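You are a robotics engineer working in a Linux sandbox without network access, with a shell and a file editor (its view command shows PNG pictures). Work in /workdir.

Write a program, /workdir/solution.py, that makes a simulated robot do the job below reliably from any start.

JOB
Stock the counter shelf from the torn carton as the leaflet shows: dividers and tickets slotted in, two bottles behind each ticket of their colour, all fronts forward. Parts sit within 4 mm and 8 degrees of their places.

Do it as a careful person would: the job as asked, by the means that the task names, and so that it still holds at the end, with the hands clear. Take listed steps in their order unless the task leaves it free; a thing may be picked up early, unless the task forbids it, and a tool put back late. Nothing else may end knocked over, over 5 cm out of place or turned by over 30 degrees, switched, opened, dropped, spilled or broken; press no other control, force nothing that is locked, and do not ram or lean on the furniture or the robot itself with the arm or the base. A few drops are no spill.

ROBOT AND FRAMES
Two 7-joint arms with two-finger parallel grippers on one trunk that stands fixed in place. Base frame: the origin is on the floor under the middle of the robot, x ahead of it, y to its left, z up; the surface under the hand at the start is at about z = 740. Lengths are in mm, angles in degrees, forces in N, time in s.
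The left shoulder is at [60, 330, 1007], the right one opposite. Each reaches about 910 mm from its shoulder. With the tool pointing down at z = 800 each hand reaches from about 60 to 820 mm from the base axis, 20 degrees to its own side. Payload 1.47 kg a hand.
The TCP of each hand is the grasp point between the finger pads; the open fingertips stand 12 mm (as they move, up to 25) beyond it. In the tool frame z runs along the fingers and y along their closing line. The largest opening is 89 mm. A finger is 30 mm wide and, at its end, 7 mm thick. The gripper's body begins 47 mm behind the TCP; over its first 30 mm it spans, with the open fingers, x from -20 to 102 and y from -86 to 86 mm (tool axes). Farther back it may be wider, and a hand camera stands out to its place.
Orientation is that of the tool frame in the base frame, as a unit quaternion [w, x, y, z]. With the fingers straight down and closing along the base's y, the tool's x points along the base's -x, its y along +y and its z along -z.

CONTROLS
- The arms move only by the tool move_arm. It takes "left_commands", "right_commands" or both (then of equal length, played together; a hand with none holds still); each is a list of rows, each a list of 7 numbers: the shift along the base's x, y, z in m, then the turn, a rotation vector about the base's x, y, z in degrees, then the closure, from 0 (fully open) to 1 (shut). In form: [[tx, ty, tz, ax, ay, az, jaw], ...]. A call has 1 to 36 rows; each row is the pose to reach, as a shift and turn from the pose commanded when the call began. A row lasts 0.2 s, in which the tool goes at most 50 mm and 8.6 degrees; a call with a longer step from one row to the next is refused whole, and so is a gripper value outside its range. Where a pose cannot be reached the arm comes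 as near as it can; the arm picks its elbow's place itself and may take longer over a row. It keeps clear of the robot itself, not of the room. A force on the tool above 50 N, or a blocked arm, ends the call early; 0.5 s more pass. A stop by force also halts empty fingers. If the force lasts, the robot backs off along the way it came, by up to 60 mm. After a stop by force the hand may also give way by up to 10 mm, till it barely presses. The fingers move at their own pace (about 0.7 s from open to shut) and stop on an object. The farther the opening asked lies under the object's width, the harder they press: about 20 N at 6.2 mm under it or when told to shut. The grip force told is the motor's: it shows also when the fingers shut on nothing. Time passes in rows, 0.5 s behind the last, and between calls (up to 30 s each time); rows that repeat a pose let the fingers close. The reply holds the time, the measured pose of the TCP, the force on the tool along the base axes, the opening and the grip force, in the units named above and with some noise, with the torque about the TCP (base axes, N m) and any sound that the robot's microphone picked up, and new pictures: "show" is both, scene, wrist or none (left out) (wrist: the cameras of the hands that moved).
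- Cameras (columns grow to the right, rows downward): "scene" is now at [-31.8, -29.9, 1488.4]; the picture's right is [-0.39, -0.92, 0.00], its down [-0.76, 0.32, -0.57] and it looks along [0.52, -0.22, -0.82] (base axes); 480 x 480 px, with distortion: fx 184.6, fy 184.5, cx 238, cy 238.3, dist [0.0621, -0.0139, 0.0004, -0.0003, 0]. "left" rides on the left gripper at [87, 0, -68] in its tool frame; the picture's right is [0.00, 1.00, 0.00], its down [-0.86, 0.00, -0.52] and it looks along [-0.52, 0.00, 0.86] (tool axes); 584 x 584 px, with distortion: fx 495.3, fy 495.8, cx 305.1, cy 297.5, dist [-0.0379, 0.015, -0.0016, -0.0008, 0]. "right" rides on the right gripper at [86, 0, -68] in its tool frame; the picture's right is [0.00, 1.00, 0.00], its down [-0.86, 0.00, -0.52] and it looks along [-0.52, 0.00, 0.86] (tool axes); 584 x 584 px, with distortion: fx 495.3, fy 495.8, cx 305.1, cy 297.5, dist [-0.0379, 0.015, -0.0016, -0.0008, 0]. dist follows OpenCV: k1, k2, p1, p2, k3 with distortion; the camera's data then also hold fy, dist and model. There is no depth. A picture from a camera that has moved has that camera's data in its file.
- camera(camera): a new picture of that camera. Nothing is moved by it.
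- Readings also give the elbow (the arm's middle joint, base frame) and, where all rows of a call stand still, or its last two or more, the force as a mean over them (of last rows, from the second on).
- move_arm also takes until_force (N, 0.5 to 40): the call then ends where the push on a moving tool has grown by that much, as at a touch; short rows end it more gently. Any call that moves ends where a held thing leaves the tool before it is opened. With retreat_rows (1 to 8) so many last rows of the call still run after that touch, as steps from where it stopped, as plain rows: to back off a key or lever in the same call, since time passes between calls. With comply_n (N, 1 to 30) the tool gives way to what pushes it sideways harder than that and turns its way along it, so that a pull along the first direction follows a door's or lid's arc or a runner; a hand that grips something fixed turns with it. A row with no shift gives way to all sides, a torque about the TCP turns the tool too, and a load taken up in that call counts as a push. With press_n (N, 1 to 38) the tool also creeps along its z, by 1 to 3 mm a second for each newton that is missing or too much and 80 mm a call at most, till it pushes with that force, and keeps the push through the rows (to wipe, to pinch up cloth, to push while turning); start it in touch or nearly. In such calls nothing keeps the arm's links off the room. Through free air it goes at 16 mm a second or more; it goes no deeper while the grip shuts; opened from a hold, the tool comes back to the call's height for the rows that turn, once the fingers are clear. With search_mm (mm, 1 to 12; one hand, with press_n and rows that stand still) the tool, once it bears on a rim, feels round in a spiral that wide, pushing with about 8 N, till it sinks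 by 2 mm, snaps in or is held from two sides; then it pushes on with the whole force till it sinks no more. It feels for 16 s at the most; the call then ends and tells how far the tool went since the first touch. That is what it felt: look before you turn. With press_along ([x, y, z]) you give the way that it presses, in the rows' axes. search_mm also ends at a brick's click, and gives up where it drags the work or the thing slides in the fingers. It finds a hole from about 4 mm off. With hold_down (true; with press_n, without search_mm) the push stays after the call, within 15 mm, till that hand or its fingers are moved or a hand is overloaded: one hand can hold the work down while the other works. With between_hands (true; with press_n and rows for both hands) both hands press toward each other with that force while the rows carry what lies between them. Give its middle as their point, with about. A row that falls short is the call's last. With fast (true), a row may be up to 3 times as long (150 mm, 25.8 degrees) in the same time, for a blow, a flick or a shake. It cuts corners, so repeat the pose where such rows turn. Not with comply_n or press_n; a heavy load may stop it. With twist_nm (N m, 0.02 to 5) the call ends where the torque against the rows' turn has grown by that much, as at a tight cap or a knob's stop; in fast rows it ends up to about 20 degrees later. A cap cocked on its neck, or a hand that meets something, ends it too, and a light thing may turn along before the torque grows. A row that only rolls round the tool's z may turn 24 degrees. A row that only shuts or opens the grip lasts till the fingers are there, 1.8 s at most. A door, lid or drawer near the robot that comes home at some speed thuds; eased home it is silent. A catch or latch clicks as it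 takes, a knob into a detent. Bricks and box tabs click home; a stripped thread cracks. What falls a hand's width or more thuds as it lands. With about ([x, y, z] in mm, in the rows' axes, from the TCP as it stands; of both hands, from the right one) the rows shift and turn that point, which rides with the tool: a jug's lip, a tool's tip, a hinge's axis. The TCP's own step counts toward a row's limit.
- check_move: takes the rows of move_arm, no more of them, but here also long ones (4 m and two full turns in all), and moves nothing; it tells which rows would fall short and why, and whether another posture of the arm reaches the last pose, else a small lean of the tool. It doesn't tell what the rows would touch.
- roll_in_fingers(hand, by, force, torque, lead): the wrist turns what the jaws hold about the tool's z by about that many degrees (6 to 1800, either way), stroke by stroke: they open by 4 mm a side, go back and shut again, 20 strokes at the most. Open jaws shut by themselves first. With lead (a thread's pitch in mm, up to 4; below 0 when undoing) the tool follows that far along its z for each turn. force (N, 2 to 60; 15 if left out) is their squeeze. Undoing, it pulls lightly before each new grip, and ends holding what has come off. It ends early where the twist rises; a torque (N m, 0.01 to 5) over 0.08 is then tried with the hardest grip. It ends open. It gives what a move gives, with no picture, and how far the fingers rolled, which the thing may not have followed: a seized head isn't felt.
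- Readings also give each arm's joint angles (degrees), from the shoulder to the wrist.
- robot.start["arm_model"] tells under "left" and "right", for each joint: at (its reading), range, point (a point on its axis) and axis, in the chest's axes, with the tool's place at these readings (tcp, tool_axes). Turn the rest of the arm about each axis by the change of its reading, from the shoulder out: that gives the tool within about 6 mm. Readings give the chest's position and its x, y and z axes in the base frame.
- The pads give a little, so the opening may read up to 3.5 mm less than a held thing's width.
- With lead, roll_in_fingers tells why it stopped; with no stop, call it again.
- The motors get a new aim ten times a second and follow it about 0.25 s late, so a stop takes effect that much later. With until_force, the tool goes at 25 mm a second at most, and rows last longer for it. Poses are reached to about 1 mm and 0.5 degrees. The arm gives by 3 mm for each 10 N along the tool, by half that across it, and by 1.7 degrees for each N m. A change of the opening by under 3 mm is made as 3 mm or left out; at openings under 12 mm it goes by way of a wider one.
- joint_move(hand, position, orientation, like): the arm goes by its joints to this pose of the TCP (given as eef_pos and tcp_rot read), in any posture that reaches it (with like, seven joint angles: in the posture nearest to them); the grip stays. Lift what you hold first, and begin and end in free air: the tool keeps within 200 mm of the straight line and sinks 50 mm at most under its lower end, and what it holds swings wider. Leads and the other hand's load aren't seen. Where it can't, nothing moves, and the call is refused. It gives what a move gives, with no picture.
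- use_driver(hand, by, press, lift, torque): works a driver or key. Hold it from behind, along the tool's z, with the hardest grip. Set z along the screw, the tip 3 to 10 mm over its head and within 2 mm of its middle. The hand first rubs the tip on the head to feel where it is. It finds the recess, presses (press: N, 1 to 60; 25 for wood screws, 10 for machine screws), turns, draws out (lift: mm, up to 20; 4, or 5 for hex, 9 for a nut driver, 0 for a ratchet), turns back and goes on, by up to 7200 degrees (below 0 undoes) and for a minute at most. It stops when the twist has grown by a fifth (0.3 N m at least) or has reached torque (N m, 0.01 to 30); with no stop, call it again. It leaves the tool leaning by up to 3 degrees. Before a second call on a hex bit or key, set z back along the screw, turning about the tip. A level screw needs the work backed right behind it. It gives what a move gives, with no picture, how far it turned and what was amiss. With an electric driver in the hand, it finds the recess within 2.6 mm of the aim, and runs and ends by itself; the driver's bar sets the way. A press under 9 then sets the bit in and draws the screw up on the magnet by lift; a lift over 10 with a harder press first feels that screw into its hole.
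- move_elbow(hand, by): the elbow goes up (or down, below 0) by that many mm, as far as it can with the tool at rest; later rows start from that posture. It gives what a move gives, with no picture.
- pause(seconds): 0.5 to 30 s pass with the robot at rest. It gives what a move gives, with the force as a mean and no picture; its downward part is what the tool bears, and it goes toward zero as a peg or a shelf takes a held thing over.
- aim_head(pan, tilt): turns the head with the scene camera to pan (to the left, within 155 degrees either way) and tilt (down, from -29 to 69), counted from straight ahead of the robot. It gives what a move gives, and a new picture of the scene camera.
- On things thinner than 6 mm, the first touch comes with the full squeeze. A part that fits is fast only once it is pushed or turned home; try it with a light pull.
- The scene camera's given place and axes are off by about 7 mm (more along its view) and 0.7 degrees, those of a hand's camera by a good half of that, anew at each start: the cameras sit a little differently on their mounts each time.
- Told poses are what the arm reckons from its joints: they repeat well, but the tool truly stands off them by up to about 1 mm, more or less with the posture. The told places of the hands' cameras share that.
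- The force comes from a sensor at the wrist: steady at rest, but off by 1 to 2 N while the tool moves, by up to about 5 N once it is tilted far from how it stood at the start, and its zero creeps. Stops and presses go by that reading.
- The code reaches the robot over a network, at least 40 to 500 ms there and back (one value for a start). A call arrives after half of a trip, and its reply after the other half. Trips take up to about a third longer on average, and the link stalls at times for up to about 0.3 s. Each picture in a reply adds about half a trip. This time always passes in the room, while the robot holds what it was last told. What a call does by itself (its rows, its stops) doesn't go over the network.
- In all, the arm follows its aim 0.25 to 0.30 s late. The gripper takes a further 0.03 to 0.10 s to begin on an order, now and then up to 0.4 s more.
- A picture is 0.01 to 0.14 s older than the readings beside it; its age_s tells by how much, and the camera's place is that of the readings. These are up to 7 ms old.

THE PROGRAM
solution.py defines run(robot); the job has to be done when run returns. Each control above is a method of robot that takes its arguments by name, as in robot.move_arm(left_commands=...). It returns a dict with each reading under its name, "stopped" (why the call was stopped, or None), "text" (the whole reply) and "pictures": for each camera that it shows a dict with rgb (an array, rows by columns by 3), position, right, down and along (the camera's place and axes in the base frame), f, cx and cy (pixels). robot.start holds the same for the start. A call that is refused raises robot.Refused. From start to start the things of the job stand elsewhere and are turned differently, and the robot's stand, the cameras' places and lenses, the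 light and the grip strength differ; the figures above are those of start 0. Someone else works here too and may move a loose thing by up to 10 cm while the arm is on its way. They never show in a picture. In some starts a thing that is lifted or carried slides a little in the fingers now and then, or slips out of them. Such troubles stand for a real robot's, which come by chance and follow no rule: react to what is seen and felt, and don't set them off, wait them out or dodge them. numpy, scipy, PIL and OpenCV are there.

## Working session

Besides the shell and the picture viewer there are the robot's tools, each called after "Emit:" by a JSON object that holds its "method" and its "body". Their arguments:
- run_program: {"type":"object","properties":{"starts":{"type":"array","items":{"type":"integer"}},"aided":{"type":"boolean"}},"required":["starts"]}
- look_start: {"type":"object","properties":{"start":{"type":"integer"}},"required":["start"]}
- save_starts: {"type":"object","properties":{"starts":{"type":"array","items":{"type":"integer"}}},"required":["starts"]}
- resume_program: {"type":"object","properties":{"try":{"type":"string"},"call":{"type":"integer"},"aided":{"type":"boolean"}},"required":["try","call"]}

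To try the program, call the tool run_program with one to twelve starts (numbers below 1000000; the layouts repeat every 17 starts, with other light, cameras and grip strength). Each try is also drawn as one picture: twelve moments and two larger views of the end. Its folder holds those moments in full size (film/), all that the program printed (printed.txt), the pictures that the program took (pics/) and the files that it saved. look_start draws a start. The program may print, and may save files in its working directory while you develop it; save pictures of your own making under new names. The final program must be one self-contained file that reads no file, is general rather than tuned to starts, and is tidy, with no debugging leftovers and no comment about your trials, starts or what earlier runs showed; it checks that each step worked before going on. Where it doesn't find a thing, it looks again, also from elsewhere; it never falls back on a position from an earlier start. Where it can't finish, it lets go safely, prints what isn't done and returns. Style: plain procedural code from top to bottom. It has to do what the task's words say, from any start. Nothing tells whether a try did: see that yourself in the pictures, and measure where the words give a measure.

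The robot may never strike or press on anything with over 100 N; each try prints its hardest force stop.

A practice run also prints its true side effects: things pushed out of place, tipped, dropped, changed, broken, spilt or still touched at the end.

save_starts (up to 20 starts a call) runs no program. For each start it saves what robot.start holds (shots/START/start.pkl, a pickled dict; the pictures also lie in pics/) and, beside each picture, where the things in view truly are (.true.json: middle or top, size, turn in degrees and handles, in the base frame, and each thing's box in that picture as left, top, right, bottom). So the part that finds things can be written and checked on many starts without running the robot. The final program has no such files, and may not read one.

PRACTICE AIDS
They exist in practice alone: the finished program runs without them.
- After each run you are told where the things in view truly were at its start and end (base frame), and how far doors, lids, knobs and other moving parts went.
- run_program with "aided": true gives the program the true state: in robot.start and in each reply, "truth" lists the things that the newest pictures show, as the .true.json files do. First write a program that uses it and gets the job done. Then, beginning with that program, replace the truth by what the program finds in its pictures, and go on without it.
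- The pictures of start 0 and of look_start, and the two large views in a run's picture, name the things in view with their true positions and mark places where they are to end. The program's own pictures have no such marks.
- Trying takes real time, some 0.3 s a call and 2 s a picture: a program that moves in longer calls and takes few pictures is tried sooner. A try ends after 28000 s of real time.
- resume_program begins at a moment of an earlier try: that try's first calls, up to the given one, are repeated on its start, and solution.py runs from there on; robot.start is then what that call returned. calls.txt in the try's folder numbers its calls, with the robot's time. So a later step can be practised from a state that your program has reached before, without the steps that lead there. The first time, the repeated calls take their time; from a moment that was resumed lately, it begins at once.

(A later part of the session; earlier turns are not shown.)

```bash
cd /workdir && cat src/a_core.py src/b_shapes.py src/c_pictures.py
```

```text
"""Stock the counter shelf as its leaflet shows: dividers, tickets, back row, front row.

The right arm does the work and its wrist camera does the looking. Lengths are in mm and
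angles in degrees. A pose is a 4 x 4 matrix. A box is a pose with three half sizes.
"""
import functools
import itertools

import cv2
import numpy as np
from scipy import ndimage, optimize
from scipy.spatial.transform import Rotation

X, Y, Z = np.eye(3)
DOWN = np.diag([-1.0, 1.0, -1.0])
SHOULDER = np.array([60.0, -330.0, 1007.0])
WRIST_SPAN = 635.0
TABLE_HEIGHT = 740.0
TABLE_FRONT = 245.0
WIDE_OPEN = 89.0
LENS = np.array([86.0, 0.0, -68.0])
SIGHT = np.array([-0.52, 0.0, 0.86])

world = {"random": np.random.default_rng(0)}


# ------------------------------------------------------------------ geometry

def unit(vector):
    return vector / (np.linalg.norm(vector, axis=-1, keepdims=True) + 1e-12)


def cross(a, b):
    """The cross product of two single vectors, for which numpy's own is slow."""
    return np.array([a[1] * b[2] - a[2] * b[1], a[2] * b[0] - a[0] * b[2], a[0] * b[1] - a[1] * b[0]])


def turn(axis, degrees=1.0):
    return cv2.Rodrigues(np.radians(np.asarray(axis, float) * degrees))[0]


def turn_of(rotation):
    return Rotation.from_matrix(rotation).as_rotvec(degrees=True)


def heading(degrees):
    return turn(Z, degrees) @ X


def bearing(vector):
    return np.degrees(np.arctan2(vector[1], vector[0]))


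def wrapped(degrees):
    return (degrees + 180) % 360 - 180


def frame(position=(0, 0, 0), rotation=np.eye(3)):
    pose = np.eye(4)
    pose[:3, :3], pose[:3, 3] = rotation, position
    return pose


def standing(x, y, z, yaw):
    return frame((x, y, z), turn(Z, yaw))


def inverse(pose):
    return frame(-pose[:3, 3] @ pose[:3, :3], pose[:3, :3].T)


def apply(pose, points):
    return np.asarray(points) @ pose[:3, :3].T + pose[:3, 3]


def shifted(pose, shift):
    return frame(pose[:3, 3] + shift, pose[:3, :3])


def turned_about(pose, rotation, pivot):
    return frame(pivot + rotation @ (pose[:3, 3] - pivot), rotation @ pose[:3, :3])


def difference(a, b):
    """Distance and angle between two poses."""
    return np.linalg.norm(a[:3, 3] - b[:3, 3]), np.linalg.norm(turn_of(a[:3, :3] @ b[:3, :3].T))


def lattice(*axes):
    return np.stack(np.meshgrid(*axes, indexing="ij"), -1)


# ------------------------------------------------------------------ the arm

def azimuth(position):
    return bearing(position - SHOULDER)


def tool_rotation(yaw, swing=(0, 0, 0)):
    """Fingers down, turned about the vertical by yaw, then swung about a level axis."""
    return turn(Z, yaw) @ turn(swing) @ DOWN


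def yaw_and_swing(pose):
    """Undo tool_rotation, with the yaw counted within the range of the last joint."""
    axis = cross(-Z, pose[:3, 2])
    swing = unit(axis) * np.degrees(np.arctan2(np.linalg.norm(axis), -pose[2, 2]))
    yaw = bearing((turn(-swing) @ pose[:3, :3] @ DOWN)[:, 0])
    middle = azimuth(pose[:3, 3]) - 168
    return middle + wrapped(yaw - middle), turn(Z, -yaw) @ swing


def wrist_of(pose):
    """The frame of the wrist's joints, which lie behind the hand and off its axis toward the shoulder."""
    behind = pose[:3, 3] - 247 * pose[:3, 2]
    inward = unit(SHOULDER - behind - pose[:3, 2] * ((SHOULDER - behind) @ pose[:3, 2]))
    return frame(behind + 76 * inward, np.transpose([inward, cross(pose[:3, 2], inward), pose[:3, 2]]))


def stretch(pose):
    return np.linalg.norm(wrist_of(pose)[:3, 3] - SHOULDER)


def tilt_of(axis):
    return np.degrees(np.arccos(np.clip(axis[2], -1, 1)))


def reachable(pose):
    return (tilt_of(-pose[:3, 2]) < 66 and 200 < stretch(pose) <= WRIST_SPAN
            and -310 < yaw_and_swing(pose)[0] - azimuth(pose[:3, 3]) < -20)


def eased(pose, pivot):
    """Lean the tool about the pivot just so far that the arm reaches."""
    axis = heading(azimuth(pose[:3, 3]) - 90)
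    for lean in np.arange(0, 60, 0.5):
        leaned = turned_about(pose, turn(axis, lean), pivot)
        if stretch(leaned) <= WRIST_SPAN:
            break
    return leaned


def between(start, end, step=36.0):
    """Poses from start to end that take the wrist the way round that it can go."""
    (yaw0, swing0), (yaw1, swing1) = yaw_and_swing(start), yaw_and_swing(end)
    shift = end[:3, 3] - start[:3, 3]
    count = int(max(np.linalg.norm(shift) / step, (abs(yaw1 - yaw0) + np.linalg.norm(swing1 - swing0)) / 7.5)) + 1
    return [frame(start[:3, 3] + shift * t, tool_rotation(yaw0 + (yaw1 - yaw0) * t, swing0 + (swing1 - swing0) * t))
            for t in np.arange(1, count + 1) / count]


def joint_axes():
    """For each joint as the arm stands now, the shift at the origin and the turn that one degree of it gives."""
    model, pose, axes = world["arm"], frame(world["reply"]["chest position"]), []
    for point, axis, at, angle in zip(model["point"], model["axis"], model["at"], world["reply"]["right_joint angles"]):
        axes.append((apply(pose, point), pose[:3, :3] @ axis))
        pose = pose @ turned_about(np.eye(4), turn(axis, angle - at), np.array(point))
    points, directions = np.array(axes).transpose(1, 0, 2)
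    return np.c_[np.radians(np.cross(points, directions)), directions]


def correction(axes):
    """What takes the hand from its told pose to its true one, given the small errors in the joints' zeros."""
    motion = world["zeros"] @ axes
    return frame(motion[:3], turn(motion[3:]))


def told_pose():
    w, x, y, z = world["reply"]["right_tcp_rot"]
    return frame(world["reply"]["right_eef_pos"], Rotation.from_quat([x, y, z, w]).as_matrix())


def measured_pose():
    return correction(joint_axes()) @ told_pose()


def commanded_pose():
    return correction(joint_axes()) @ world["aim"]


def opening():
    return world["reply"]["right_gripper_width"]


def rows_for(poses):
    start = world["aim"]
    return [[*((pose[:3, 3] - start[:3, 3]) / 1000).tolist(), *turn_of(pose[:3, :3] @ start[:3, :3].T).tolist(), world["jaw"]]
            for pose in poses]


def move(poses, width=None, step=40.0, hold=1, **options):
    """Go through the poses. Returns None on arrival, else "lost", "touch" or "short"."""
    if width is not None:
        world["jaw"] = float(np.clip(1 - width / WIDE_OPEN, 0, 1))
    path, last, to_told = [], world["aim"], inverse(correction(joint_axes()))
    for pose in [to_told @ pose for pose in poses]:
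        shift, twist = pose[:3, 3] - last[:3, 3], turn_of(pose[:3, :3] @ last[:3, :3].T)
        count = int(max(np.linalg.norm(shift) / step, np.linalg.norm(twist) / 8.2)) + 1
        path += [frame(last[:3, 3] + shift * t, turn(twist, t) @ last[:3, :3]) for t in np.arange(1, count + 1) / count]
        last = pose
    path += [last] * hold
    for first in range(0, len(path), 36):
        piece = path[first:first + 36]
        reply = world["reply"] = world["robot"].move_arm(right_commands=rows_for(piece), **options)
        distance, angle = difference(told_pose(), piece[-1])
        short = distance > 5 or angle > 4
        world["aim"] = told_pose() if short or reply["stopped"] or "press_n" in options else piece[-1]
        if reply["stopped"]:
            return "lost" if "left the tool" in reply["stopped"] else "short" if "blocked" in reply["stopped"] else "touch"
        if short:
            return "short"
    return None


def stow_left_arm():
    shift = (np.array([330.0, 520.0, 1130.0]) - world["reply"]["left_eef_pos"]) / 1000
    count = int(np.linalg.norm(shift) / 0.04) + 1
    world["reply"] = world["robot"].move_arm(left_commands=[[*(shift * k / count).tolist(), 0, 0, 0, 0] for k in range(1, count + 1)])


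def viewpoint(target, yaw, tilt, distance):
    """Tool pose whose camera looks at the target along the yaw, tilted from straight down."""
    rotation = tool_rotation(yaw, -Y * (tilt - 31))
    return eased(frame(target - rotation @ (LENS + distance * SIGHT), rotation), target)


# ------------------------------------------------------------------ shapes
# Boxes are kept as rows: three axes, the middle, the half sizes. The fixtures' x runs away
# from the robot. A part stands on its origin, with x along its width and its front toward -y.

def blocks(*extents):
    """Boxes from their extents (x from, x to, y from, y to, z from, z to)."""
    ends = np.array(extents, float).reshape(-1, 3, 2)
    return np.concatenate([np.tile(np.eye(3), (len(ends), 1, 1)), ends.mean(2)[:, None], abs(np.diff(ends))[:, None, :, 0] / 2], 1)


def placed(boxes, pose):
    moved = boxes.copy()
    moved[:, :4] = boxes[:, :4] @ pose[:3, :3].T
    moved[:, 3] += pose[:3, 3]
    return moved


def grown(boxes, margin):
    bigger = boxes.copy()
    bigger[:, 4] += margin
    return bigger


def corners(boxes):
    signs = np.array(list(itertools.product((-1, 1), repeat=3)))
    return boxes[:, 3:4] + (signs * boxes[:, 4:5]) @ boxes[:, :3]


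def rim(x, y, half_x, half_y, z):
    points = [(x + i * half_x, y + j * half_y, z) for i, j in ((-1, -1), (1, -1), (1, 1), (-1, 1))]
    return list(zip(points, points[1:] + points[:1]))


def dotted(lines, spacing=5.0):
    """Points along the lines, and the direction at each."""
    points, directions = [], []
    for start, end in np.array(lines, float):
        count = max(2, int(np.linalg.norm(end - start) / spacing))
        points += list(np.linspace(start, end, count + 2)[1:-1])
        directions += [unit(end - start)] * count
    return np.array(points), np.array(directions)


LANES = {"pink": 105.0, "yellow": 35.0, "blue": -35.0, "black": -105.0}
DIVIDER_SLOTS = (-70.0, 0.0, 70.0)
BOTTLE_ROWS = (22.5, -22.5)
SHELF_FLOOR = 30.0
TICKET_SLOT = (-76.0, 20.0)
TICKET_SOCKETS = [(x, -72.0) for x in (-75.0, -25.0, 25.0, 75.0)]
DIVIDER_SOCKETS = [(0.0, y) for y in (16.0, 58.0, 100.0)]
RACK_FLOOR = 8.0


def shelf_shape():
    boxes = [(-67.5, 67.5, -140, 140, 0, 30), (-70.4, -67.5, -140, 140, 0, 46), (-82.5, -67.5, -140, 140, 0, 32),
             (67.5, 70.4, -140, 140, 0, 99.5)]
    lines = [((x, -140, z), (x, 140, z)) for x, z in ((-67.5, 46), (-70.4, 46), (-82.5, 32), (-82.5, 0), (67.5, 99.5), (67.5, 46))]
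    for side in (-1, 1):
        inner, outer = side * 140, side * 143.8
        boxes += [(-70.2, 70.2, inner, outer, 0, 85), (-42, 42, outer, side * 163, 0, 3)]
        lines += [((-82.5, inner, 0), (-82.5, inner, 32)), ((-82.5, inner, 32), (-70.4, inner, 32)),
                  ((-70.2, inner, 85), (67.5, inner, 85)), ((-70.2, outer, 85), (67.5, outer, 85)),
                  ((-70.2, outer, 85), (-70.2, outer, 0)), ((-53.5, inner, 30), (53.5, inner, 30))]
        for y in LANES.values():
            low, high = (y + way * (35 if abs(y + way * 35) > 100 else 29.6) for way in (-1, 1))
            boxes.append((side * 53.5, side * 67.5, low, high, 0, 46))
            lines += [((side * 53.5, low, z), (side * 53.5, high, z)) for z in (30, 46)]
        for y, way in itertools.product(DIVIDER_SLOTS, (-1, 1)):
            lines += [((side * 53.5, y + way * 5.4, 46), (side * 67.5, y + way * 5.4, 46)),
                      ((side * 53.5, y + way * 2.5, 30), (side * 53.5, y + way * 2.5, 41))]
    for y in LANES.values():
        lines += rim(-77.3, y, 3.2, 28.5, 32)
    return dict(boxes=blocks(*boxes), edges=dotted(lines))


def rack_shape():
    boxes, lines = [(-100, 100, -125, 125, 0, 8)], rim(0, 0, 99.9, 124.7, 8)
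    for sockets, half_x, half_y in ((TICKET_SOCKETS, 7.6, 32), (DIVIDER_SOCKETS, 72.6, 7.7)):
        for x, y in sockets:
            boxes.append((x - half_x, x + half_x, y - half_y, y + half_y, 0, 20))
            lines += rim(x, y, half_x, half_y, 8) + rim(x, y, half_x, half_y, 20) + rim(x, y, half_x - 3.1, half_y - 3.1, 20)
    return dict(boxes=blocks(*boxes), edges=dotted(lines))


def carton_shape():
    """The torn upper edges are uneven and bulge outward, so only the lower edges and the corners are given."""
    boxes = [(-115.5, 115.5, -130.5, 130.5, 0, 5)]
    for side, (inner, outer, low) in itertools.product((-1, 1), ((110, 115.5, 0), (115.5, 122, 45))):
        boxes += [(side * inner, side * outer, -130.5, 130.5, low, 85), (-115.5, 115.5, side * (inner + 15), side * (outer + 15), low, 85)]
    lines = rim(0, 0, 115.5, 130.5, 0) + rim(0, 0, 110, 125, 5)
    return dict(boxes=blocks(*boxes), edges=dotted(lines + [(start, (*start[:2], 45)) for start, _ in lines]))


def ring_shape(heights, half_widths, half_depths, squareness, boxes):
    """A part as a stack of rounded rectangles, closed below and above."""
    angles = np.arange(40) * np.pi / 20
    power = np.pad(np.broadcast_to(squareness, len(heights)), 1, "edge")[:, None]
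    radius = (abs(np.cos(angles)) ** power + abs(np.sin(angles)) ** power) ** (-1 / power)
    mesh = np.stack([np.r_[0.01, half_widths, 0.01][:, None] * radius * np.cos(angles),
                     np.r_[0.01, half_depths, 0.01][:, None] * radius * np.sin(angles),
                     np.pad(heights, 1, "edge")[:, None] + 0 * radius], -1)
    beside = np.roll(mesh, -1, 1)
    return dict(mesh=mesh, boxes=blocks(*boxes), height=heights[-1],
                normals=unit(np.cross(beside[1:] - mesh[:-1], mesh[1:] - beside[:-1])),
                middles=(mesh[1:] + mesh[:-1] + beside[1:] + beside[:-1]) / 4)


def bottle_shape(half_widths, squareness):
    heights = [0, 2.6, 8, 21, 36, 52, 67, 83, 95, 101.5, 106, 109, 109.01, 135]
    half_depths = [13.4, 14.9, 15.1, 15.2, 15.3, 15.3, 15.3, 15.3, 15.0, 14.8, 14.3, 13.9, 13.5, 12.2]
    return ring_shape(heights, half_widths + [19.4, 17.0], half_depths, [squareness] * 12 + [2.6, 2.6],
                      [(-26.5, 26.5, -15.5, 15.5, 0, 109), (-19, 19, -13.2, 13.2, 109, 135)])


SHAPES = {
    "shelf": shelf_shape(),
    "rack": rack_shape(),
    "carton": carton_shape(),
    "leaflet": dict(boxes=placed(blocks((0, 60, -212, 212, 0, 300)), frame(rotation=turn(Y, 27)))),
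    "divider": ring_shape([0, 14, 28, 43, 49, 53.6, 56.9, 58], [66.5] * 4 + [65.3, 62.1, 57.2, 51.5], [2] * 8, 60,
                          [(-66.5, 66.5, -2, 2, 0, 58)]),
    "ticket": dict(ring_shape([0, 14, 28, 42.2], [25.8] * 4, [1.9] * 4, 60, [(-26, 26, -2, 2, 0, 42.2)]),
                   price_box=dotted([[(x, -2, z) for x, z, _ in line] for line in rim(0, 22.5, 22.9, 8.1, 0)], 2.6)),
    "pink": bottle_shape([22.3, 23.7, 25.2, 26.2, 24.4, 21.9, 21.6, 23.0, 23.8, 22.7, 21.4, 20.2], 2.4),
    "yellow": bottle_shape([20.5, 23.5, 24.6, 26.0, 26.4, 25.6, 24.3, 21.7, 19.7, 19.4, 19.4, 19.4], 2.2),
    "blue": bottle_shape([18.8, 20.0, 20.5, 21.7, 22.8, 24.0, 25.3, 26.4, 26.6, 26.4, 24.3, 20.0], 3.1),
    "black": bottle_shape([24.5, 26.0, 26.4, 26.6, 26.7, 26.7, 26.7, 26.7, 26.7, 26.7, 25.8, 23.4], 4.3),
}


def new_thing(kind, pose, colour=None):
    return dict(kind=kind, colour=colour, pose=pose, shape=SHAPES[colour if kind == "bottle" else kind],
                last_pose=None, faced=False, evidence=0.0, squared=False, doubted=False, views=[], moves=0, setbacks=0, leeway=0.0, shunned=[])


def boxes_of(things):
    return np.concatenate([placed(thing["shape"]["boxes"], thing["pose"]) for thing in things] + [np.zeros((0, 5, 3))])


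def middle_of(part):
    return apply(part["pose"], Z * part["shape"]["height"] / 2)


def others(*excluded):
    """Every thing whose place is known, but for the given ones."""
    return [thing for thing in world["things"] if thing["pose"] is not None and not any(thing is other for other in excluded)]


def parts(*kinds):
    return [thing for thing in world["things"] if thing["kind"] in kinds]


def fingertip(width):
    return 25 - 0.93 * (55 - np.sqrt(55 ** 2 - (width / 2 - 8) ** 2))


def finger_boxes(width):
    """Both fingers and their linkage, in the tool frame."""
    tip, extents = fingertip(width), []
    for half_x, inner, outer, back, front in ((14, 0, 7, 11, 0), (15, 0, 13.5, 44, 11), (10, 2, 21, 53, 44),
                                              (10, 2, 35, 61, 53), (10, 2, 51, 100, 61)):
        outer = min(width / 2 + outer, 87)
        extents += [(-half_x, half_x, side * (width / 2 + inner), side * outer, tip - back, tip - front) for side in (-1, 1)]
    return blocks(*extents)


PALM_BOXES = blocks((-20, 20, -53, 53, -77, -47), (-38, 38, -53, 53, -150, -77), (20, 102, -25, 25, -125, -52), (-46, 46, -46, 46, -290, -150))


# ------------------------------------------------------------------ pictures

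CUES = {  # hue, saturation and brightness, the last as a share of the picture's grey
    "black": ((0, 360), (0.0, 0.30), (0.0, 0.42)),
    "pink": ((285, 338), (0.11, 1), (0.3, 9)),
    "yellow": ((43, 60), (0.45, 1), (0.35, 9)),
    "blue": ((192, 245), (0.33, 1), (0.2, 9)),
    "green": ((68, 115), (0.35, 1), (0.2, 9)),
    "glass": ((145, 188), (0.06, 0.22), (0.5, 9)),
    "card": ((15, 41), (0.3, 1), (0.1, 0.72)),
    "wood": ((20, 41), (0.24, 1), (0.72, 9)),
    "grey": ((0, 360), (0.0, 0.06), (0.42, 9)),
}
CUE = {name: number for number, name in enumerate(CUES, 1)}
OLD_EDGE, NEW_EDGE, UNSEEN = 253, 254, 255
TINTS = {"pink": (1, -2, 1), "yellow": (1, 1, -2), "blue": (-1, 0, 1), "black": (-5, -1, 4)}


def camera_of(view):
    return correction(view["axes"]) @ view["told"] @ world["mount"]


def eye_of(view):
    return camera_of(view)[:3, 3]


def project(view, points):
    camera, picture = camera_of(view), view["lens"]
    local = (points - camera[:3, 3]) @ camera[:3, :3]
    x, y = (local[..., axis] / np.maximum(local[..., 2], 1.0) for axis in (0, 1))
    k1, k2, p1, p2 = picture["dist"][:4]
    square = np.minimum(x * x + y * y, 1.5)
    scale = 1 + k1 * square + k2 * square ** 2 + 2 * (p1 * y + p2 * x).clip(-0.1, 0.1)
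    return np.stack([picture["f"] * (x * scale + p2 * square) + picture["cx"], picture["fy"] * (y * scale + p1 * square) + picture["cy"]], -1)


def view_from(picture):
    """A wrist picture with its colour cast taken out and each pixel given a cue."""
    rgb = cv2.GaussianBlur(picture["rgb"].astype(np.float32), (0, 0), 0.8) + 1
    sample = rgb[::5, ::5].reshape(-1, 3)
    level = sample.mean(1)
    greyish = (np.ptp(sample, axis=1) < 0.25 * level) & (level > 0.5 * np.percentile(level, 80))
    greyish |= not greyish.any()
    world["casts"].append(np.median(sample[greyish] / level[greyish, None], 0))
    rgb /= (np.median(world["casts"], 0) * np.percentile(level[greyish], 60)).astype(np.float32)
    hsv = cv2.cvtColor(cv2.GaussianBlur(rgb, (0, 0), 0.8), cv2.COLOR_RGB2HSV)
    cues = np.zeros(rgb.shape[:2], np.uint8)
    for name, limits in CUES.items():
        cues[cv2.inRange(hsv, *map(tuple, np.array(limits, float).T.tolist())) > 0] = CUE[name]
    cues[hsv[..., 2] < 0.2] = CUE["black"]
    axes = Rotation.from_matrix(np.array([picture["right"], picture["down"], picture["along"]], float).T).as_matrix()
    view = dict(told=frame(picture["position"], axes), axes=joint_axes(), lens={key: picture[key] for key in ("f", "fy", "cx", "cy", "dist")},
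                tones=np.sqrt(rgb + 0.05), cues=cues)
    rays = lattice(np.arange(len(cues)) - picture["cy"], np.arange(len(cues)) - picture["cx"], [picture["f"]])[:, :, 0] @ axes.T[[1, 0, 2]]
    off_table = rays[..., 0] * (view["told"][2, 3] - TABLE_HEIGHT) < rays[..., 2] * (view["told"][0, 3] - TABLE_FRONT)
    cues[off_table & (cues == CUE["black"])] = UNSEEN
    fingers = placed(grown(finger_boxes(opening()), 4.5), measured_pose())
    for outline in project(view, corners(fingers)):
        cv2.fillConvexPoly(cues, cv2.convexHull(outline.clip(-5000, 5000).astype(np.int32)), UNSEEN)
    cues[:3], cues[-3:], cues[:, :3], cues[:, -3:] = (UNSEEN,) * 4
    return view


def cues_at(view, points):
    pixels = np.round(project(view, points)).clip(0, len(view["cues"]) - 1).astype(int)
    return view["cues"][pixels[..., 1], pixels[..., 0]]


def sampled(image, pixels):
    return cv2.remap(image, pixels.astype(np.float32), None, cv2.INTER_LINEAR, borderMode=cv2.BORDER_REPLICATE)


def screened(eye, points, boxes):
    """Which points have one of the boxes between them and the eye."""
    if not len(points):
        return np.zeros(0, bool)
    middle = points.mean(0)
    along = np.clip((boxes[:, 3] - eye) @ (middle - eye) / np.sum((middle - eye) ** 2), 0, 1)
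    aside = np.linalg.norm(eye + along[:, None] * (middle - eye) - boxes[:, 3], axis=1)
    boxes = boxes[aside < np.linalg.norm(boxes[:, 4], axis=1) + np.linalg.norm(points - middle, axis=1).max()]
    start = np.einsum("bij,bj->bi", boxes[:, :3], eye - boxes[:, 3])
    way = ((points - eye) @ boxes[:, :3].reshape(-1, 3).T).reshape(len(points), -1, 3) + 1e-9
    low, high = (-boxes[:, 4] - start) / way, (boxes[:, 4] - start) / way
    enter, leave = np.minimum(low, high).max(2), np.maximum(low, high).min(2)
    return ((enter < leave) & (enter < 1) & (leave > 0)).any(1)


def in_sight(view, points, thing, margin=-0.7):
    """Which points on the thing the camera can see, with the other things grown by the margin."""
    own = thing["shape"]["boxes"].copy()
    own[:, 4] = own[:, 4] * (0.7, 0.7, 0.97) if thing["kind"] == "bottle" else own[:, 4] - 0.7
    seen = cues_at(view, points) != UNSEEN
    seen[seen] = ~screened(eye_of(view), points[seen], np.concatenate([placed(own, thing["pose"]), grown(boxes_of(others(thing)), margin)]))
    return seen


# ------------------------------------------------------------------ fitting shapes to edges

def outline_of(thing, view):
    """The points where the view should show an edge of the thing, and that edge's direction.

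    A ticket's edges have its colour on one side. The third result is 1 where that is the inner side, -1 the outer, and 0 if unknown.
    """
    shape, pose = thing["shape"], thing["pose"]
    printed = "price_box" in shape and thing["colour"] is not None
    if "edges" in shape:
        points, directions = shape["edges"]
    else:
        mesh = shape["mesh"]
        facing = np.sum((apply(inverse(pose), eye_of(view)) - shape["middles"]) * shape["normals"], -1) > 0
        crease = np.sum(shape["normals"][1:] * shape["normals"][:-1], -1) < 0.5
        ring, around = np.nonzero((facing[1:] != facing[:-1]) | (crease & facing[1:] & (not printed)))
        starts, ends = mesh[ring + 1, around], mesh[ring + 1, (around + 1) % mesh.shape[1]]
        ring, around = np.nonzero(facing != np.roll(facing, 1, 1))
        upright = mesh[ring + 1, around, 2] - mesh[ring, around, 2] > 1
        starts, ends = np.r_[starts, mesh[ring, around][upright]], np.r_[ends, mesh[ring + 1, around][upright]]
        counts = np.round(np.linalg.norm(ends - starts, axis=1) / 2.6).astype(int)
        which = np.repeat(np.arange(len(counts)), counts)
        share = (np.arange(len(which)) - np.repeat(np.cumsum(counts) - counts, counts) + 0.5) / counts[which]
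        points, directions = starts[which] + (ends - starts)[which] * share[:, None], unit(ends - starts)[which]
    sides = np.full(len(points), int(printed))
    if printed and thing["faced"] and unit(eye_of(view) - pose[:3, 3]) @ pose[:3, 1] < -0.25:
        box, along = shape["price_box"]
        points, directions, sides = np.r_[points, box], np.r_[directions, along], np.r_[sides, np.full(len(box), -1)]
    points, directions = apply(pose, points), directions @ pose[:3, :3].T
    seen = in_sight(view, points, thing)
    return points[seen], directions[seen], sides[seen]


def find_edges(thing, view, reach, slide=0):
    """Look across the expected outline for edges, after sliding it as a whole to where it fits best.

    Returns the outline's points, their normals in the picture, and how far along these the edge is (NaN for none).
    """
    points, directions, sides = outline_of(thing, view)
    if len(points) < 20:
        return points[:0], np.zeros((0, 2)), np.zeros(0)
    pixels = project(view, points)
    along = unit(project(view, points + directions) - pixels)
    normals = along[:, ::-1] * (-1, 1)
    span = int(reach + 1.5 * slide) + 2
    steps = np.arange(-span, span + 0.1, 0.5)
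    across = pixels[:, None] + steps[:, None] * normals[:, None]
    profile = sum(sampled(view["tones"], across + offset * along[:, None]) for offset in (-1.5, 0, 1.5)) / 3
    change = np.roll(profile, -1, 1) - np.roll(profile, 1, 1)
    slope = np.linalg.norm(change, axis=2)
    slope[:, [0, -1]] = 0
    if sides.any():
        inward = np.sign(np.sum((project(view, middle_of(thing)) - pixels) * normals, 1))
        slope *= (change @ TINTS[thing["colour"]]) * (sides * inward)[:, None] > 0
    rows, expected = np.arange(len(points)), np.zeros(len(points))
    if slide:
        offsets = lattice(*[np.arange(-slide, slide + 1)] * 2).reshape(-1, 2) @ normals.T
        strength = ndimage.gaussian_filter1d(slope / (slope + 0.06), 1.5, axis=1)
        expected = offsets[strength[rows, np.round(2 * (offsets + span)).astype(int)].sum(1).argmax()]
    peaks = (slope >= np.roll(slope, -1, 1)) & (slope > np.roll(slope, 1, 1)) & (slope > 0.014)
    away = (steps - expected[:, None]) / reach
    merit = peaks * np.sqrt(slope) * np.exp(-away ** 2) * (abs(away) <= 1)
    best = merit.argmax(1).clip(1, len(steps) - 2)
    before, at, after = (slope[rows, best + k] for k in (-1, 0, 1))
    offset = steps[best] + 0.25 * (before - after) / np.minimum(before - 2 * at + after, -1e-6)
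    return points, normals, np.where(merit.max(1) > 0, offset, np.nan)


FREE = (30, 30, 30, 30, 30, 30)
LEVEL = (30, 30, 0.5, 0.01, 0.01, 30)
ARM_SLACK = (3, 3, 3, 0.4, 0.4, 0.4) + (0.01, 0.1, 0.15, 0.1, 0.1, 0.1, 0.01)


def fit(things, views, stages, slack=LEVEL, calibrate=False):
    """Move the things until their outlines lie on the edges in the views.

    A stage is the reach and slide of one search for edges. The slack says how readily a thing shifts and
    turns along each base axis. With calibrate, the camera's seat on the hand and the joints' zeros are fitted too.
    """
    count = 6 * len(things)
    shared = count + 13 * calibrate
    stiffness = 1 / np.r_[np.tile(slack, len(things)), ARM_SLACK * calibrate, np.full(3 * len(views), 0.25)] ** 2
    total = np.zeros(len(stiffness))
    for reach, slide in stages:
        slopes, misses = [], []
        for (i, thing), (j, view) in itertools.product(enumerate(things), enumerate(views)):
            points, normals, offsets = find_edges(thing, view, reach, slide)
            points, normals, offsets = (array[np.isfinite(offsets)] for array in (points, normals, offsets))
            push = np.einsum("nkd,nd->nk", project(view, points[:, None] + np.eye(3)) - project(view, points)[:, None], normals)
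            slope = np.zeros((len(points), len(total)))
            slope[:, 6 * i:6 * i + 6] = np.c_[push, np.radians(np.cross(points - pivot_of(thing), push))]
            slope[:, shared + 3 * j:shared + 3 * j + 3] = push
            if calibrate:
                camera = camera_of(view)
                slope[:, count:shared] = -np.c_[push @ camera[:3, :3], np.radians(np.cross(points - camera[:3, 3], push)) @ camera[:3, :3],
                                                np.c_[push, np.radians(np.cross(points, push))] @ view["axes"].T]
            slopes.append(slope)
            misses.append(offsets)
        slopes, misses = np.concatenate(slopes), np.concatenate(misses)
        change = np.zeros(len(total))
        for scale in np.geomspace(reach + slide, max(0.6, reach / 4), 5):
            weights = 0.3 / (1 + ((slopes @ change - misses) / scale) ** 2)
            change = np.linalg.solve((slopes.T * weights) @ slopes + np.diag(stiffness), (slopes.T * weights) @ misses - stiffness * total)
        total[:shared] += change[:shared]
        for thing, step in zip(things, change[:count].reshape(-1, 6)):
            thing["pose"] = shifted(turned_about(thing["pose"], turn(step[3:]), pivot_of(thing)), step[:3])
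        if calibrate:
            seat_shift, seat_turn, zeros = np.split(change[count:shared], (3, 6))
            world.update(mount=world["mount"] @ frame(seat_shift, turn(seat_turn)), zeros=world["zeros"] + zeros)


def pivot_of(thing):
    return middle_of(thing) if "height" in thing["shape"] else thing["pose"][:3, 3]


def edge_support(thing, views):
    """The share of the expected outline that the views show."""
    offsets = np.concatenate([find_edges(thing, view, 3)[2] for view in views])
    return np.sum(abs(offsets) < 1.5) / (len(offsets) + 10)
```

```bash
cd /workdir && cat src/d_fixtures.py src/e_parts.py
```

```text
# ------------------------------------------------------------------ finding the fixtures

AREA = ((220.0, 1000.0), (-930.0, 430.0))


def patch(cue, half_x, half_y, z, inner, outer):
    """Marks for a rectangle: the weight of its cue just inside the border, and that just outside."""
    inside, outside = (dotted(rim(0, 0, half_x + margin, half_y + margin, z), 30)[0] for margin in (-12, 14))
    return [(cue, point, inner / len(inside)) for point in inside] + [(cue, point, outer / len(outside)) for point in outside]


def drawing(y, z, spacing, drop):
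    """Marks for a row of pink, yellow and blue bottles drawn on the leaflet."""
    return [(colour, (0.51 * (z - k * drop), y - k * spacing, z - k * drop), 1 / 12) for k, colour in enumerate(("pink", "yellow", "blue"))]


MARKS = {
    "shelf": patch("glass", 53.5, 140, 30, 1, -0.7) + [("green", (-76, y, 32), 1 / 20) for y in np.linspace(-130, 130, 10)],
    "rack": patch("wood", 100, 125, 8, 1, -0.7),
    "carton": patch("card", 115, 130, 2, 0.5, -0.5) + patch("card", 119, 135, 75, 0.5, -0.5),
    "leaflet": drawing(178, 68, 17, 4) + drawing(66, 84, 25, 8) + drawing(-82, 70, 30, 0) + drawing(-127, 187, 17.5, 4),
}


def share_of_cue(views, points, cue):
    """For each point, the share of the views that see the cue there."""
    seen = np.array([cues_at(view, points) for view in views])
    return (seen == CUE[cue]).sum(0) / ((seen != UNSEEN).sum(0) + 0.5)


def locate(kind, views, step=4.0):
    """Where on the table a fixture's marks agree best with the views, and how well."""
    xs, ys = (np.arange(low, high, step) for low, high in AREA)
    maps = {}
    for cue, point, _ in MARKS[kind]:
        if (cue, point[2]) not in maps:
            share = share_of_cue(views, lattice(xs, ys, [TABLE_HEIGHT + point[2]])[:, :, 0], cue)
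            maps[cue, point[2]] = np.pad(ndimage.gaussian_filter(share, 1.0), 60).astype(np.float32)
    best = (-np.inf, None)
    for yaw in np.arange(-60, 60.1, 1.5):
        score = np.zeros((len(xs), len(ys)), np.float32)
        for cue, point, weight in MARKS[kind]:
            i, j = np.round(turn(Z, yaw) @ point / step).astype(int)[:2] + 60
            score += weight * maps[cue, point[2]][i:i + len(xs), j:j + len(ys)]
        i, j = np.unravel_index(score.argmax(), score.shape)
        if score[i, j] > best[0]:
            best = (score[i, j], standing(xs[i], ys[j], TABLE_HEIGHT, yaw))
    return best


def fit_carton(views):
    """Fit the carton by its edges, from where it was and from round where its colour shows."""
    carton, tried = world["carton"], []
    located = locate("carton", views)[1]
    for pose in [carton["pose"]] + [located @ standing(x, y, 0, yaw) for x, y, yaw in itertools.product((0, -8, 8), (0, -8, 8), (0, -3, 3))]:
        carton["pose"] = standing(*pose[:2, 3], world["shelf"]["pose"][2, 3], bearing(pose[:3, 0]))
        fit([carton], views, ((6, 8), (4, 4), (3, 0), (3, 0)))
        tried.append((edge_support(carton, views), carton["pose"]))
    carton["pose"] = max(tried, key=lambda entry: entry[0])[1]


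def socket_poses(kind):
    """Where plates of this kind stand in the rack."""
    sockets, yaw = (TICKET_SOCKETS, -90) if kind == "ticket" else (DIVIDER_SOCKETS, 0)
    return [world["rack"]["pose"] @ standing(x, y, RACK_FLOOR, yaw) for x, y in sockets]


# ------------------------------------------------------------------ finding the parts

VOXEL = 6.0
ROUGH = ((6, 8), (5, 0), (3, 0))
SURE = 0.7
FINE = ((3, 0), (2, 0), (2, 0))
PRINT_LEVELS = {"pink": 0.017, "yellow": 0.021, "blue": 0.027, "black": 0.026, "name": 0.016}
# The colour channel that shows a bottle's label best, and the label's brightness from the foot up, a digit for every 3 mm.
LABELS = {"pink": (1, "20031474564476655543333333454256789"), "yellow": (2, "68863333333333221138988997997995100"),
          "blue": (1, "42212324435557414652488666725769501"), "black": (0, "01122122533058377157612098034222222")}
BARCODE = "11159878897333333333333333333333333"


def within(points, boxes):
    local = np.einsum("bij,nbj->nbi", boxes[:, :3], points[:, None] - boxes[:, 3])
    return (abs(local) <= boxes[:, 4]).all(2).any(1)


def table_height():
    return TABLE_HEIGHT if world["shelf"]["pose"] is None else world["shelf"]["pose"][2, 3]


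def left_limit():
    """How far to the left parts are looked for: a little beyond the rack."""
    return world["rack"]["pose"][1, 3] + 250


def floor_under(point):
    """The height of the table, or of the floor of the shelf or the carton, under a point."""
    for kind in ("shelf", "carton", "rack"):
        half = SHAPES[kind]["boxes"][0, 4]
        if world[kind]["pose"] is not None and (abs(apply(inverse(world[kind]["pose"]), point)[:2]) < half[:2]).all():
            return table_height() + 2 * half[2]
    return table_height()


def showing(part, views, most=6):
    """The nearest few views that have the part in the picture."""
    ends = apply(part["pose"], np.outer((0.3, 0.6, 0.9), Z) * part["shape"]["height"])
    good = [view for view in views if np.sum(cues_at(view, ends) != UNSEEN) >= 2]
    return sorted(good, key=lambda view: np.linalg.norm(view["told"][:3, 3] - ends[1]))[:most]


def colour_support(part, views):
    """The share of the part's visible skin that has its colour."""
    skin = part["shape"]["middles"][1:-1, ::2].reshape(-1, 3) * (0.85, 0.85, 1)
    normals = part["shape"]["normals"][1:-1, ::2].reshape(-1, 3)
    agree = []
    for view in views:
        eye = apply(inverse(part["pose"]), eye_of(view))
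        points = apply(part["pose"], skin[np.sum(unit(eye - skin) * normals, 1) > 0.15])
        points = points[~screened(eye_of(view), points, boxes_of(others(part)))]
        cues = cues_at(view, points)
        agree += list(cues[cues != UNSEEN] == CUE[part["colour"]])
    return np.sum(agree) / (len(agree) + 5)


def is_possible(part):
    """Whether the part, at its pose, rests on something and is not inside it. A divider flush with a wall of the shelf would be that wall."""
    boxes, mesh, gap = boxes_of(others(part)), part["shape"]["mesh"], lowest_of(part) - table_height()
    core = apply(part["pose"], mesh[2:-2, ::10].reshape(-1, 3) * (0.5, 0.5, 1)) if part["kind"] == "bottle" else middle_of(part)[None]
    if part["kind"] == "divider" and abs(part["pose"][2, 1]) < 0.3 and within(core, grown(boxes_of([world["shelf"]]), 6)):
        return False
    rests = gap < 9 or within(apply(part["pose"], mesh.reshape(-1, 3)), grown(boxes, 4)).any()
    return gap > -5 and rests and middle_of(part)[1] < left_limit() and not within(core, grown(boxes, -1)).any()


def likeness(part, views):
    """From 0 to 1, how well the views bear out the part at its pose."""
    if not views or not is_possible(part):
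        return 0.0
    return edge_support(part, views) * (min(1.0, colour_support(part, views) / (0.25 if part["kind"] == "bottle" else 0.12)) if part["colour"] else 1.0)


def best_fit(part, guesses, views, slack):
    """Fit the part from each guessed pose, and again from all round the best while that is middling. Returns its likeness there."""
    best = (0.0, guesses[0])
    spread = np.minimum(slack, (7, 7, 5, 7, 7, 7))
    for _ in range(4):
        for part["pose"] in guesses:
            near = showing(part, views)
            if near:
                fit([part], near, ROUGH, slack)
                best = max(best, (likeness(part, near), part["pose"]), key=lambda entry: entry[0])
        part["pose"] = best[1]
        if not 0.45 < best[0] < 0.8:
            break
        jolts = world["random"].normal(0, spread, (10, 6))
        guesses = [shifted(turned_about(part["pose"], turn(jolt[3:]), middle_of(part)), jolt[:3]) for jolt in jolts]
    near = showing(part, views)
    if near:
        fit([part], near, ROUGH + FINE, slack)
    return likeness(part, near)


def lowest_of(part):
    return apply(part["pose"], part["shape"]["mesh"])[..., 2].min()


def settle(part, believed):
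    """A bottle that all but stands on its floor, or a plate that all but lies on it, does so exactly.

    The fingers set a bottle's heading more truly than pictures tell it, so that heading is kept unless it is clearly wrong.
    """
    middle, floor, normal = middle_of(part), floor_under(middle_of(part)), part["pose"][:3, 1]
    part["squared"] = part["squared"] and abs(wrapped(bearing(part["pose"][:3, 0]) - bearing(believed[:3, 0]))) < 6
    if part["kind"] == "bottle" and tilt_of(part["pose"][:3, 2]) < 3 and abs(part["pose"][2, 3] - floor) < 3.5:
        part["pose"] = standing(*middle[:2], floor, bearing((believed if part["squared"] else part["pose"])[:3, 0]))
    elif part["kind"] != "bottle":
        if tilt_of(abs(normal)) < 3.5 and middle[2] < floor + 3.8:
            part["pose"] = turned_about(part["pose"], turn(np.cross(normal, Z), np.degrees(np.sign(normal[2]))), middle)
        gap = min(point[2] - floor_under(point) for point in corners(boxes_of([part]))[0])
        if -3 < gap < 1.5 and tilt_of(abs(normal)) < 40:
            part["pose"] = shifted(part["pose"], -Z * gap)


def play_of(part):
    """The part's pose and, for a plate, that pose leaning either way or not quite down."""
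    if part["kind"] == "bottle":
        return [part["pose"]]
    foot, level = np.r_[middle_of(part)[:2], lowest_of(part)], np.cross(part["pose"][:3, 1], Z)
    return [turned_about(part["pose"], turn(level, lean), foot) for lean in (0, 5, -5, 9, -9)] + [shifted(part["pose"], Z * 5)]


def refit(part, views):
    """Fit the part where it is believed to be, or else near there. Returns its likeness."""
    if not views:
        return 0.0
    believed, tried = part["pose"], []
    seats = [seat for seat in seats_of(part) if 0.5 < difference(seat, believed)[0] < 12 and difference(seat, believed)[1] < 20]
    for part["pose"] in [pose for start in [believed] + seats for pose in play_of(dict(part, pose=start))]:
        fit([part], views, FINE, FREE)
        tried.append((likeness(part, views), part["pose"]))
    score, pose = max(tried, key=lambda entry: entry[0])
    fallen = part["kind"] == "bottle" and tilt_of(believed[:3, 2]) > 10
    if score < (0.85 if fallen else 0.8):
        wider = best_fit(part, [believed] + (bottle_guesses(middle_of(part), believed[:3, 2]) if fallen else []), views, FREE)
        if wider > score + 0.03:
            score, pose = wider, part["pose"]
            part["evidence"] *= not fallen
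    part["pose"] = pose if score >= SURE else believed
    settle(part, believed)
    return score


def face_of(part, view, side, low, high):
    """A band across the part's front (side -1) or back (side 1) as the view shows it, and which of its points are well seen."""
    half, depth = (15, 15) if part["kind"] == "bottle" else (17, 2)
    points = apply(part["pose"], lattice(np.arange(-half, half + 1), [side * depth], np.arange(low, high))[:, 0])
    seen = in_sight(view, points.reshape(-1, 3), part, 3).reshape(points.shape[:2])
    frontal = unit(eye_of(view) - middle_of(part)) @ part["pose"][:3, 1] * side > 0.45
    return sampled(view["tones"], project(view, points)), seen & frontal


def print_on(part, view, side, low, high, level):
    """How richly printed a band across a face looks: above 0 if more than the level, 0 if it is not well seen."""
    face, seen = face_of(part, view, side, low - 3, high + 3)
    seen = ndimage.binary_erosion(seen, iterations=3)
    if seen.mean() < (0.11 if part["kind"] == "bottle" else 0.25):
        return 0.0
    face = np.log(face ** 2 + 0.45)
    detail = np.linalg.norm(cv2.GaussianBlur(face, (0, 0), 1) - cv2.GaussianBlur(face, (0, 0), 2), axis=2)
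    return np.clip(np.log(np.percentile(detail[seen], 55) / PRINT_LEVELS[level] + 1e-3), -0.8, 0.8)


def label_on(bottle, view, side):
    """Above 0 if a face of the bottle looks like its label, below 0 if it looks like its barcode."""
    channel, label = LABELS[bottle["colour"]]
    face, seen = face_of(bottle, view, side, 3, 108)
    seen = seen[3:-3].reshape(-1, len(label), 3).all((0, 2)).astype(float)
    profiles = np.array([face[3:-3, :, channel].reshape(-1, len(label), 3).mean((0, 2)), list(label), list(BARCODE)], float)
    bands = unit(seen * (profiles - ndimage.gaussian_filter1d(profiles * seen, 2) / (ndimage.gaussian_filter1d(seen, 2) + 1e-6)))
    return bands[0] @ (bands[1] - bands[2]) * seen.mean() + 0.5 * print_on(bottle, view, side, 44, 73, bottle["colour"])


def upside_down(part):
    return part["pose"] @ frame(Z * part["shape"]["height"], turn(Y, 180))


def read_divider(divider, views):
    """A divider has its round corners at the top. They are too faint where it stands on the bare table, but the shelf will show them."""
    believed, support = divider["pose"], edge_support(divider, views)
    faint = abs(believed[2, 2]) > 0.9 and floor_under(middle_of(divider)) == table_height()
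    divider["pose"] = upside_down(divider)
    if edge_support(divider, views) < support + 0.005 + (1 if faint else 0.045) * believed[2, 2]:
        divider["pose"] = believed
    divider["faced"] = True


def read_ticket(ticket, views):
    """A ticket has its price on the front and its name at the top."""
    front = 0.5 * ticket["faced"] - sum(side * print_on(ticket, view, side, 14, 30, ticket["colour"]) for view in views for side in (-1, 1))
    if abs(front) > 0.4:
        ticket.update(pose=ticket["pose"] @ standing(0, 0, 0, 180 * (front < 0)), faced=ticket["faced"] and front > 0)
        top = 0.5 * ticket["faced"] + sum(print_on(ticket, view, -1, 33, 40, "name") - print_on(ticket, view, -1, 3, 10, "name") for view in views)
        if abs(top) > 0.4:
            ticket.update(faced=True, pose=ticket["pose"] if top > 0 else upside_down(ticket))


def read_bottle(bottle, views):
    """A bottle has its label on the front and its barcode on the back. What is clearly seen adds to what was seen before."""
    front = -sum(side * label_on(bottle, view, side) for view in views for side in (-1, 1))
    print("FACING", round(front, 2)) if abs(front) < 0.8 or front * bottle["evidence"] < -0.1 else None
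    front = bottle["evidence"] + front * (abs(front) > 0.3)
    bottle.update(pose=bottle["pose"] @ standing(0, 0, 0, 180 * (front < 0)), evidence=min(abs(front), 1.1),
                  faced=abs(front) > 0.55 and tilt_of(bottle["pose"][:3, 2]) < 10)


def read_facing(part, views):
    """Turn the part's pose so that its front and top are where the views show them. It stays unfaced if they do not."""
    {"divider": read_divider, "ticket": read_ticket, "bottle": read_bottle}[part["kind"]](part, views)


def voxels_of(views):
    """Points all over the table, with the cue that each view sees there."""
    points = lattice(np.arange(*AREA[0], VOXEL), np.arange(AREA[1][0], left_limit(), VOXEL), TABLE_HEIGHT + np.arange(3, 200, VOXEL)).astype(np.float32)
    return points, np.array([[cues_at(view, slab) for slab in points] for view in views])


def cloud_of(part, views, voxels, votes, margin):
    """For each voxel, the mean vote of the views that see it past the known things, grown by the margin. Votes are given by cue."""
    points, cues = voxels
    cloud, worth = np.zeros(points.shape[:3], np.float32), np.array([votes.get(cue, 0) for cue in range(256)], np.float16)
    known = grown(boxes_of(others(part)), margin)
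    spots = np.argwhere((worth > 0)[cues].sum(0) >= np.maximum(2, 0.3 * (cues != UNSEEN).sum(0)))
    for piece in np.array_split(spots, len(spots) // 1000 + 1):
        index = tuple(piece.T)
        seen = np.array([layer[index] for layer in cues])
        counts = np.array([~screened(eye_of(view), points[index], known) for view in views]) & (seen != UNSEEN)
        cloud[index] = np.sum(counts * worth[seen], 0) / (counts.sum(0) + 0.7)
    return cloud


def best_rod(cloud, points, tilts):
    """The middle and direction of the bottle-long line that runs through the most of the cloud."""
    thin = ndimage.gaussian_filter(cloud, 1.5, mode="constant") - 0.7 * ndimage.gaussian_filter(cloud, 5.0, mode="constant")
    spots = np.argwhere(thin > 0.1)
    if tilts == [0]:
        spots = spots[abs(points[tuple(spots.T)][:, 2] - TABLE_HEIGHT - 88) < VOXEL]
    best = (0.1, None)
    for tilt in tilts if len(spots) else []:
        for way in np.linspace(0, 360, 1 + int(24 * np.sin(np.radians(tilt))), endpoint=False):
            direction = turn(heading(way), tilt) @ Z
            line = spots[:, None] + np.outer(np.linspace(-48, 48, 9), direction) / VOXEL
            score = ndimage.map_coordinates(thin, line.T, order=1).mean(0)
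            if score.max() > best[0]:
                best = (score.max(), (points[tuple(spots[score.argmax()])].astype(float), direction))
    return best[1]


def bottle_guesses(middle, direction):
    """Poses along a rod of colour. The colour is weakest near a bottle's foot, so they are also slid that way."""
    across, floor = unit(np.cross(direction, Z + 0.01 * X)), floor_under(middle)
    guesses = [frame(middle - axis * (67 + slide), turn(axis, roll) @ np.c_[across, np.cross(axis, across), axis])
               for axis in (direction, -direction) for roll in (0, 45, 90, 135) for slide in (0, 11, 22)]
    if abs(direction[2]) < 0.3 and middle[2] < floor + 40:
        guesses += [frame(np.r_[(middle - axis * (67 + slide))[:2], floor + height], turn(axis, roll) @ np.c_[across, np.cross(axis, across), axis])
                    for axis in unit(np.outer((1, -1), direction) * (1, 1, 0)) for roll, height in ((0, 15), (90, 25)) for slide in (0, 11, 22)]
    return guesses


def search_bottle(part, views, voxels, upright):
    """Look for a bottle of the part's colour that is not known yet: upright, or in any pose and then also on a weaker likeness."""
    cloud, points = cloud_of(part, views, voxels, {CUE[part["colour"]]: 1}, 2.5), voxels[0]
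    best = (SURE if upright else 0.52, None)
    for _ in range(6 if upright else 4):
        rod = best_rod(cloud, points, [0] if upright else list(range(0, 91, 15)))
        if rod is None or best[0] > SURE:
            break
        middle, direction = rod
        if upright:
            score = best_fit(part, [standing(*middle[:2], floor_under(middle), yaw) for yaw in range(0, 180, 30)], views, LEVEL)
        else:
            score = best_fit(part, bottle_guesses(middle, direction), views, FREE)
        if score > best[0]:
            best = (score, part["pose"])
        offset = points - middle
        cloud[np.linalg.norm(offset - (offset @ direction).clip(-50, 50)[..., None] * direction, axis=-1) < 18] = 0
    part["pose"] = best[1]


def free_sockets(part):
    """Where the rack has room for the plate. A ticket also fits into the near end of a divider's socket."""
    taken = grown(boxes_of([plate for plate in others(part) if plate["kind"] in ("divider", "ticket")]), 8)
    poses = socket_poses(part["kind"]) + [pose @ frame(-X * 35) for pose in socket_poses("divider") if part["kind"] == "ticket"]
    return [pose for pose in poses if not within(apply(pose, [Z * 20, Z * 30 + X * 20, Z * 30 - X * 20]), taken).any()]


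def seats_of(part):
    """The poses in which the shelf or the rack could hold the part."""
    seats = [place["pose"] for place in world["places"] if place["kind"] == part["kind"]]
    return seats if part["kind"] == "bottle" else seats + free_sockets(part)


def edges_like(part, view):
    """The view with cues only along edges that could be the part's: one for those at known things, another for the rest."""
    edges = cv2.Canny(np.uint8((view["tones"] * 150).clip(0, 255)), 12, 28, L2gradient=True) > 0
    region = ndimage.maximum_filter((view["cues"] == CUE[part["colour"] or "grey"]) | (part["colour"] == "black") * (view["tones"].max(2) < 0.63), 7)
    edges &= region & ~ndimage.minimum_filter(ndimage.binary_fill_holes(region), 15) if part["colour"] else region
    known = np.uint8(view["cues"] == UNSEEN)
    for thing in others(part, world["carton"]):
        if "edges" in thing["shape"]:
            for pixel in project(view, outline_of(thing, view)[0]).round().astype(int).tolist():
                cv2.circle(known, pixel, 3, 1, -1)
        elif thing["colour"] == part["colour"] or part["colour"] in (None, "black"):
            for outline in project(view, corners(grown(boxes_of([thing]), 1.5))):
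                cv2.fillConvexPoly(known, cv2.convexHull(outline.clip(-5000, 5000).astype(np.int32)), 1)
    near = [cv2.distanceTransform(np.uint8(~lines), cv2.DIST_L2, 3) < 3.5 for lines in (edges & (known == 0), edges)]
    return dict(view, cues=np.select([view["cues"] == UNSEEN] + near, [UNSEEN, NEW_EDGE, OLD_EDGE]).astype(np.uint8))


def distinct(features, radius, most):
    """The first few rows of the features that are not within the radius of one taken before."""
    taken, left = [], np.arange(len(features))
    while len(left) and len(taken) < most:
        taken.append(left[0])
        left = left[np.linalg.norm(features[left] - features[left[0]], axis=1) > radius]
    return taken


def plate_guesses(part, cloud, points, keenness, count=250000):
    """Poses at which the plate's outline runs through the cloud, bred from random ones, best first."""
    random = world["random"]
    half_width, height = part["shape"]["boxes"][0, 4, 0], part["shape"]["height"]
    outline = dotted([[(x, 0, z) for x, z, _ in line] for line in rim(0, 0, half_width, height / 2, 0)], half_width / 5)[0]
    weights = (cloud ** 3 * keenness).ravel().astype(float)
    if weights.sum() == 0:
        return []
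    tilts = np.where(random.random(count) < 0.5, random.normal(90, 12, count), random.uniform(-90, 90, count))
    rolls = random.normal(0, 25, count) + 90 * (random.random(count) < 0.35)
    turns = Rotation.from_euler("ZXY", np.c_[random.uniform(0, 180, count), tilts, rolls], degrees=True)
    middles = points.reshape(-1, 3)[random.choice(len(weights), count, p=weights / weights.sum())] - turns.apply(random.choice(outline, count))
    for spread in (1.0, 0.8, 0.6, 0.45, 0.3, 0.2, 0):
        axes, blurred = turns.as_matrix(), ndimage.gaussian_filter(cloud ** 2, spread)
        middles[:, 2] = np.maximum(middles[:, 2], table_height() + 1.5 + abs(axes[:, 2]) @ (half_width, 0, height / 2))
        score = sum(ndimage.map_coordinates(blurred, (middles + axes @ dot - points[0, 0, 0]).T / VOXEL, order=1, mode="nearest") for dot in outline)
        best = np.argsort(-score)[:20000]
        features = np.c_[middles[best], 30 * axes[best, :, 1] * np.sign(axes[best, 2:, 1]), 30 * abs(axes[best, :, 0])]
        best = best[distinct(features, (1.5 + 2.2 * spread) * np.sqrt(half_width), 300)]
        guesses = [frame(middles[i], axes[i]) @ frame(-Z * height / 2) for i in best[:25]]
        best = np.repeat(best, 60)
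        middles = middles[best] + random.normal(0, 3.5 * spread, (len(best), 3))
        turns = turns[best] * Rotation.from_rotvec(random.normal(0, spread, (len(best), 3)) / (9, half_width / 3.5, half_width / 3.5))
    return guesses


def search_plate(part, views, spot):
    """Look for a divider or ticket: in the seats and where it was, else in any pose, most keenly round the spot where it was lost."""
    seats = [seat for seat in seats_of(part) + [part["last_pose"]] if seat is not None]
    seated = [pose for seat in seats for pose in play_of(dict(part, pose=seat))]
    if best_fit(part, seated, views, FREE) > 0.8 and min(difference(seat, part["pose"])[0] for seat in seats) < 10:
        return
    voxels = voxels_of([edges_like(part, view) for view in views])
    cloud, distances = cloud_of(part, views, voxels, {NEW_EDGE: 1, OLD_EDGE: 0.7}, -1.5), np.linalg.norm(voxels[0] - spot, axis=-1)
    guesses = [guess for keenness in (np.exp(-distances / reach) for reach in (40, 150, 1000))
               for guess in plate_guesses(part, cloud * keenness ** 0.06, voxels[0], keenness)]
    guesses += [upside_down(dict(part, pose=guess)) for guess in guesses if part["kind"] == "divider"]
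    if best_fit(part, guesses + seated, views, FREE) < 0.6:
        part["pose"] = None
```

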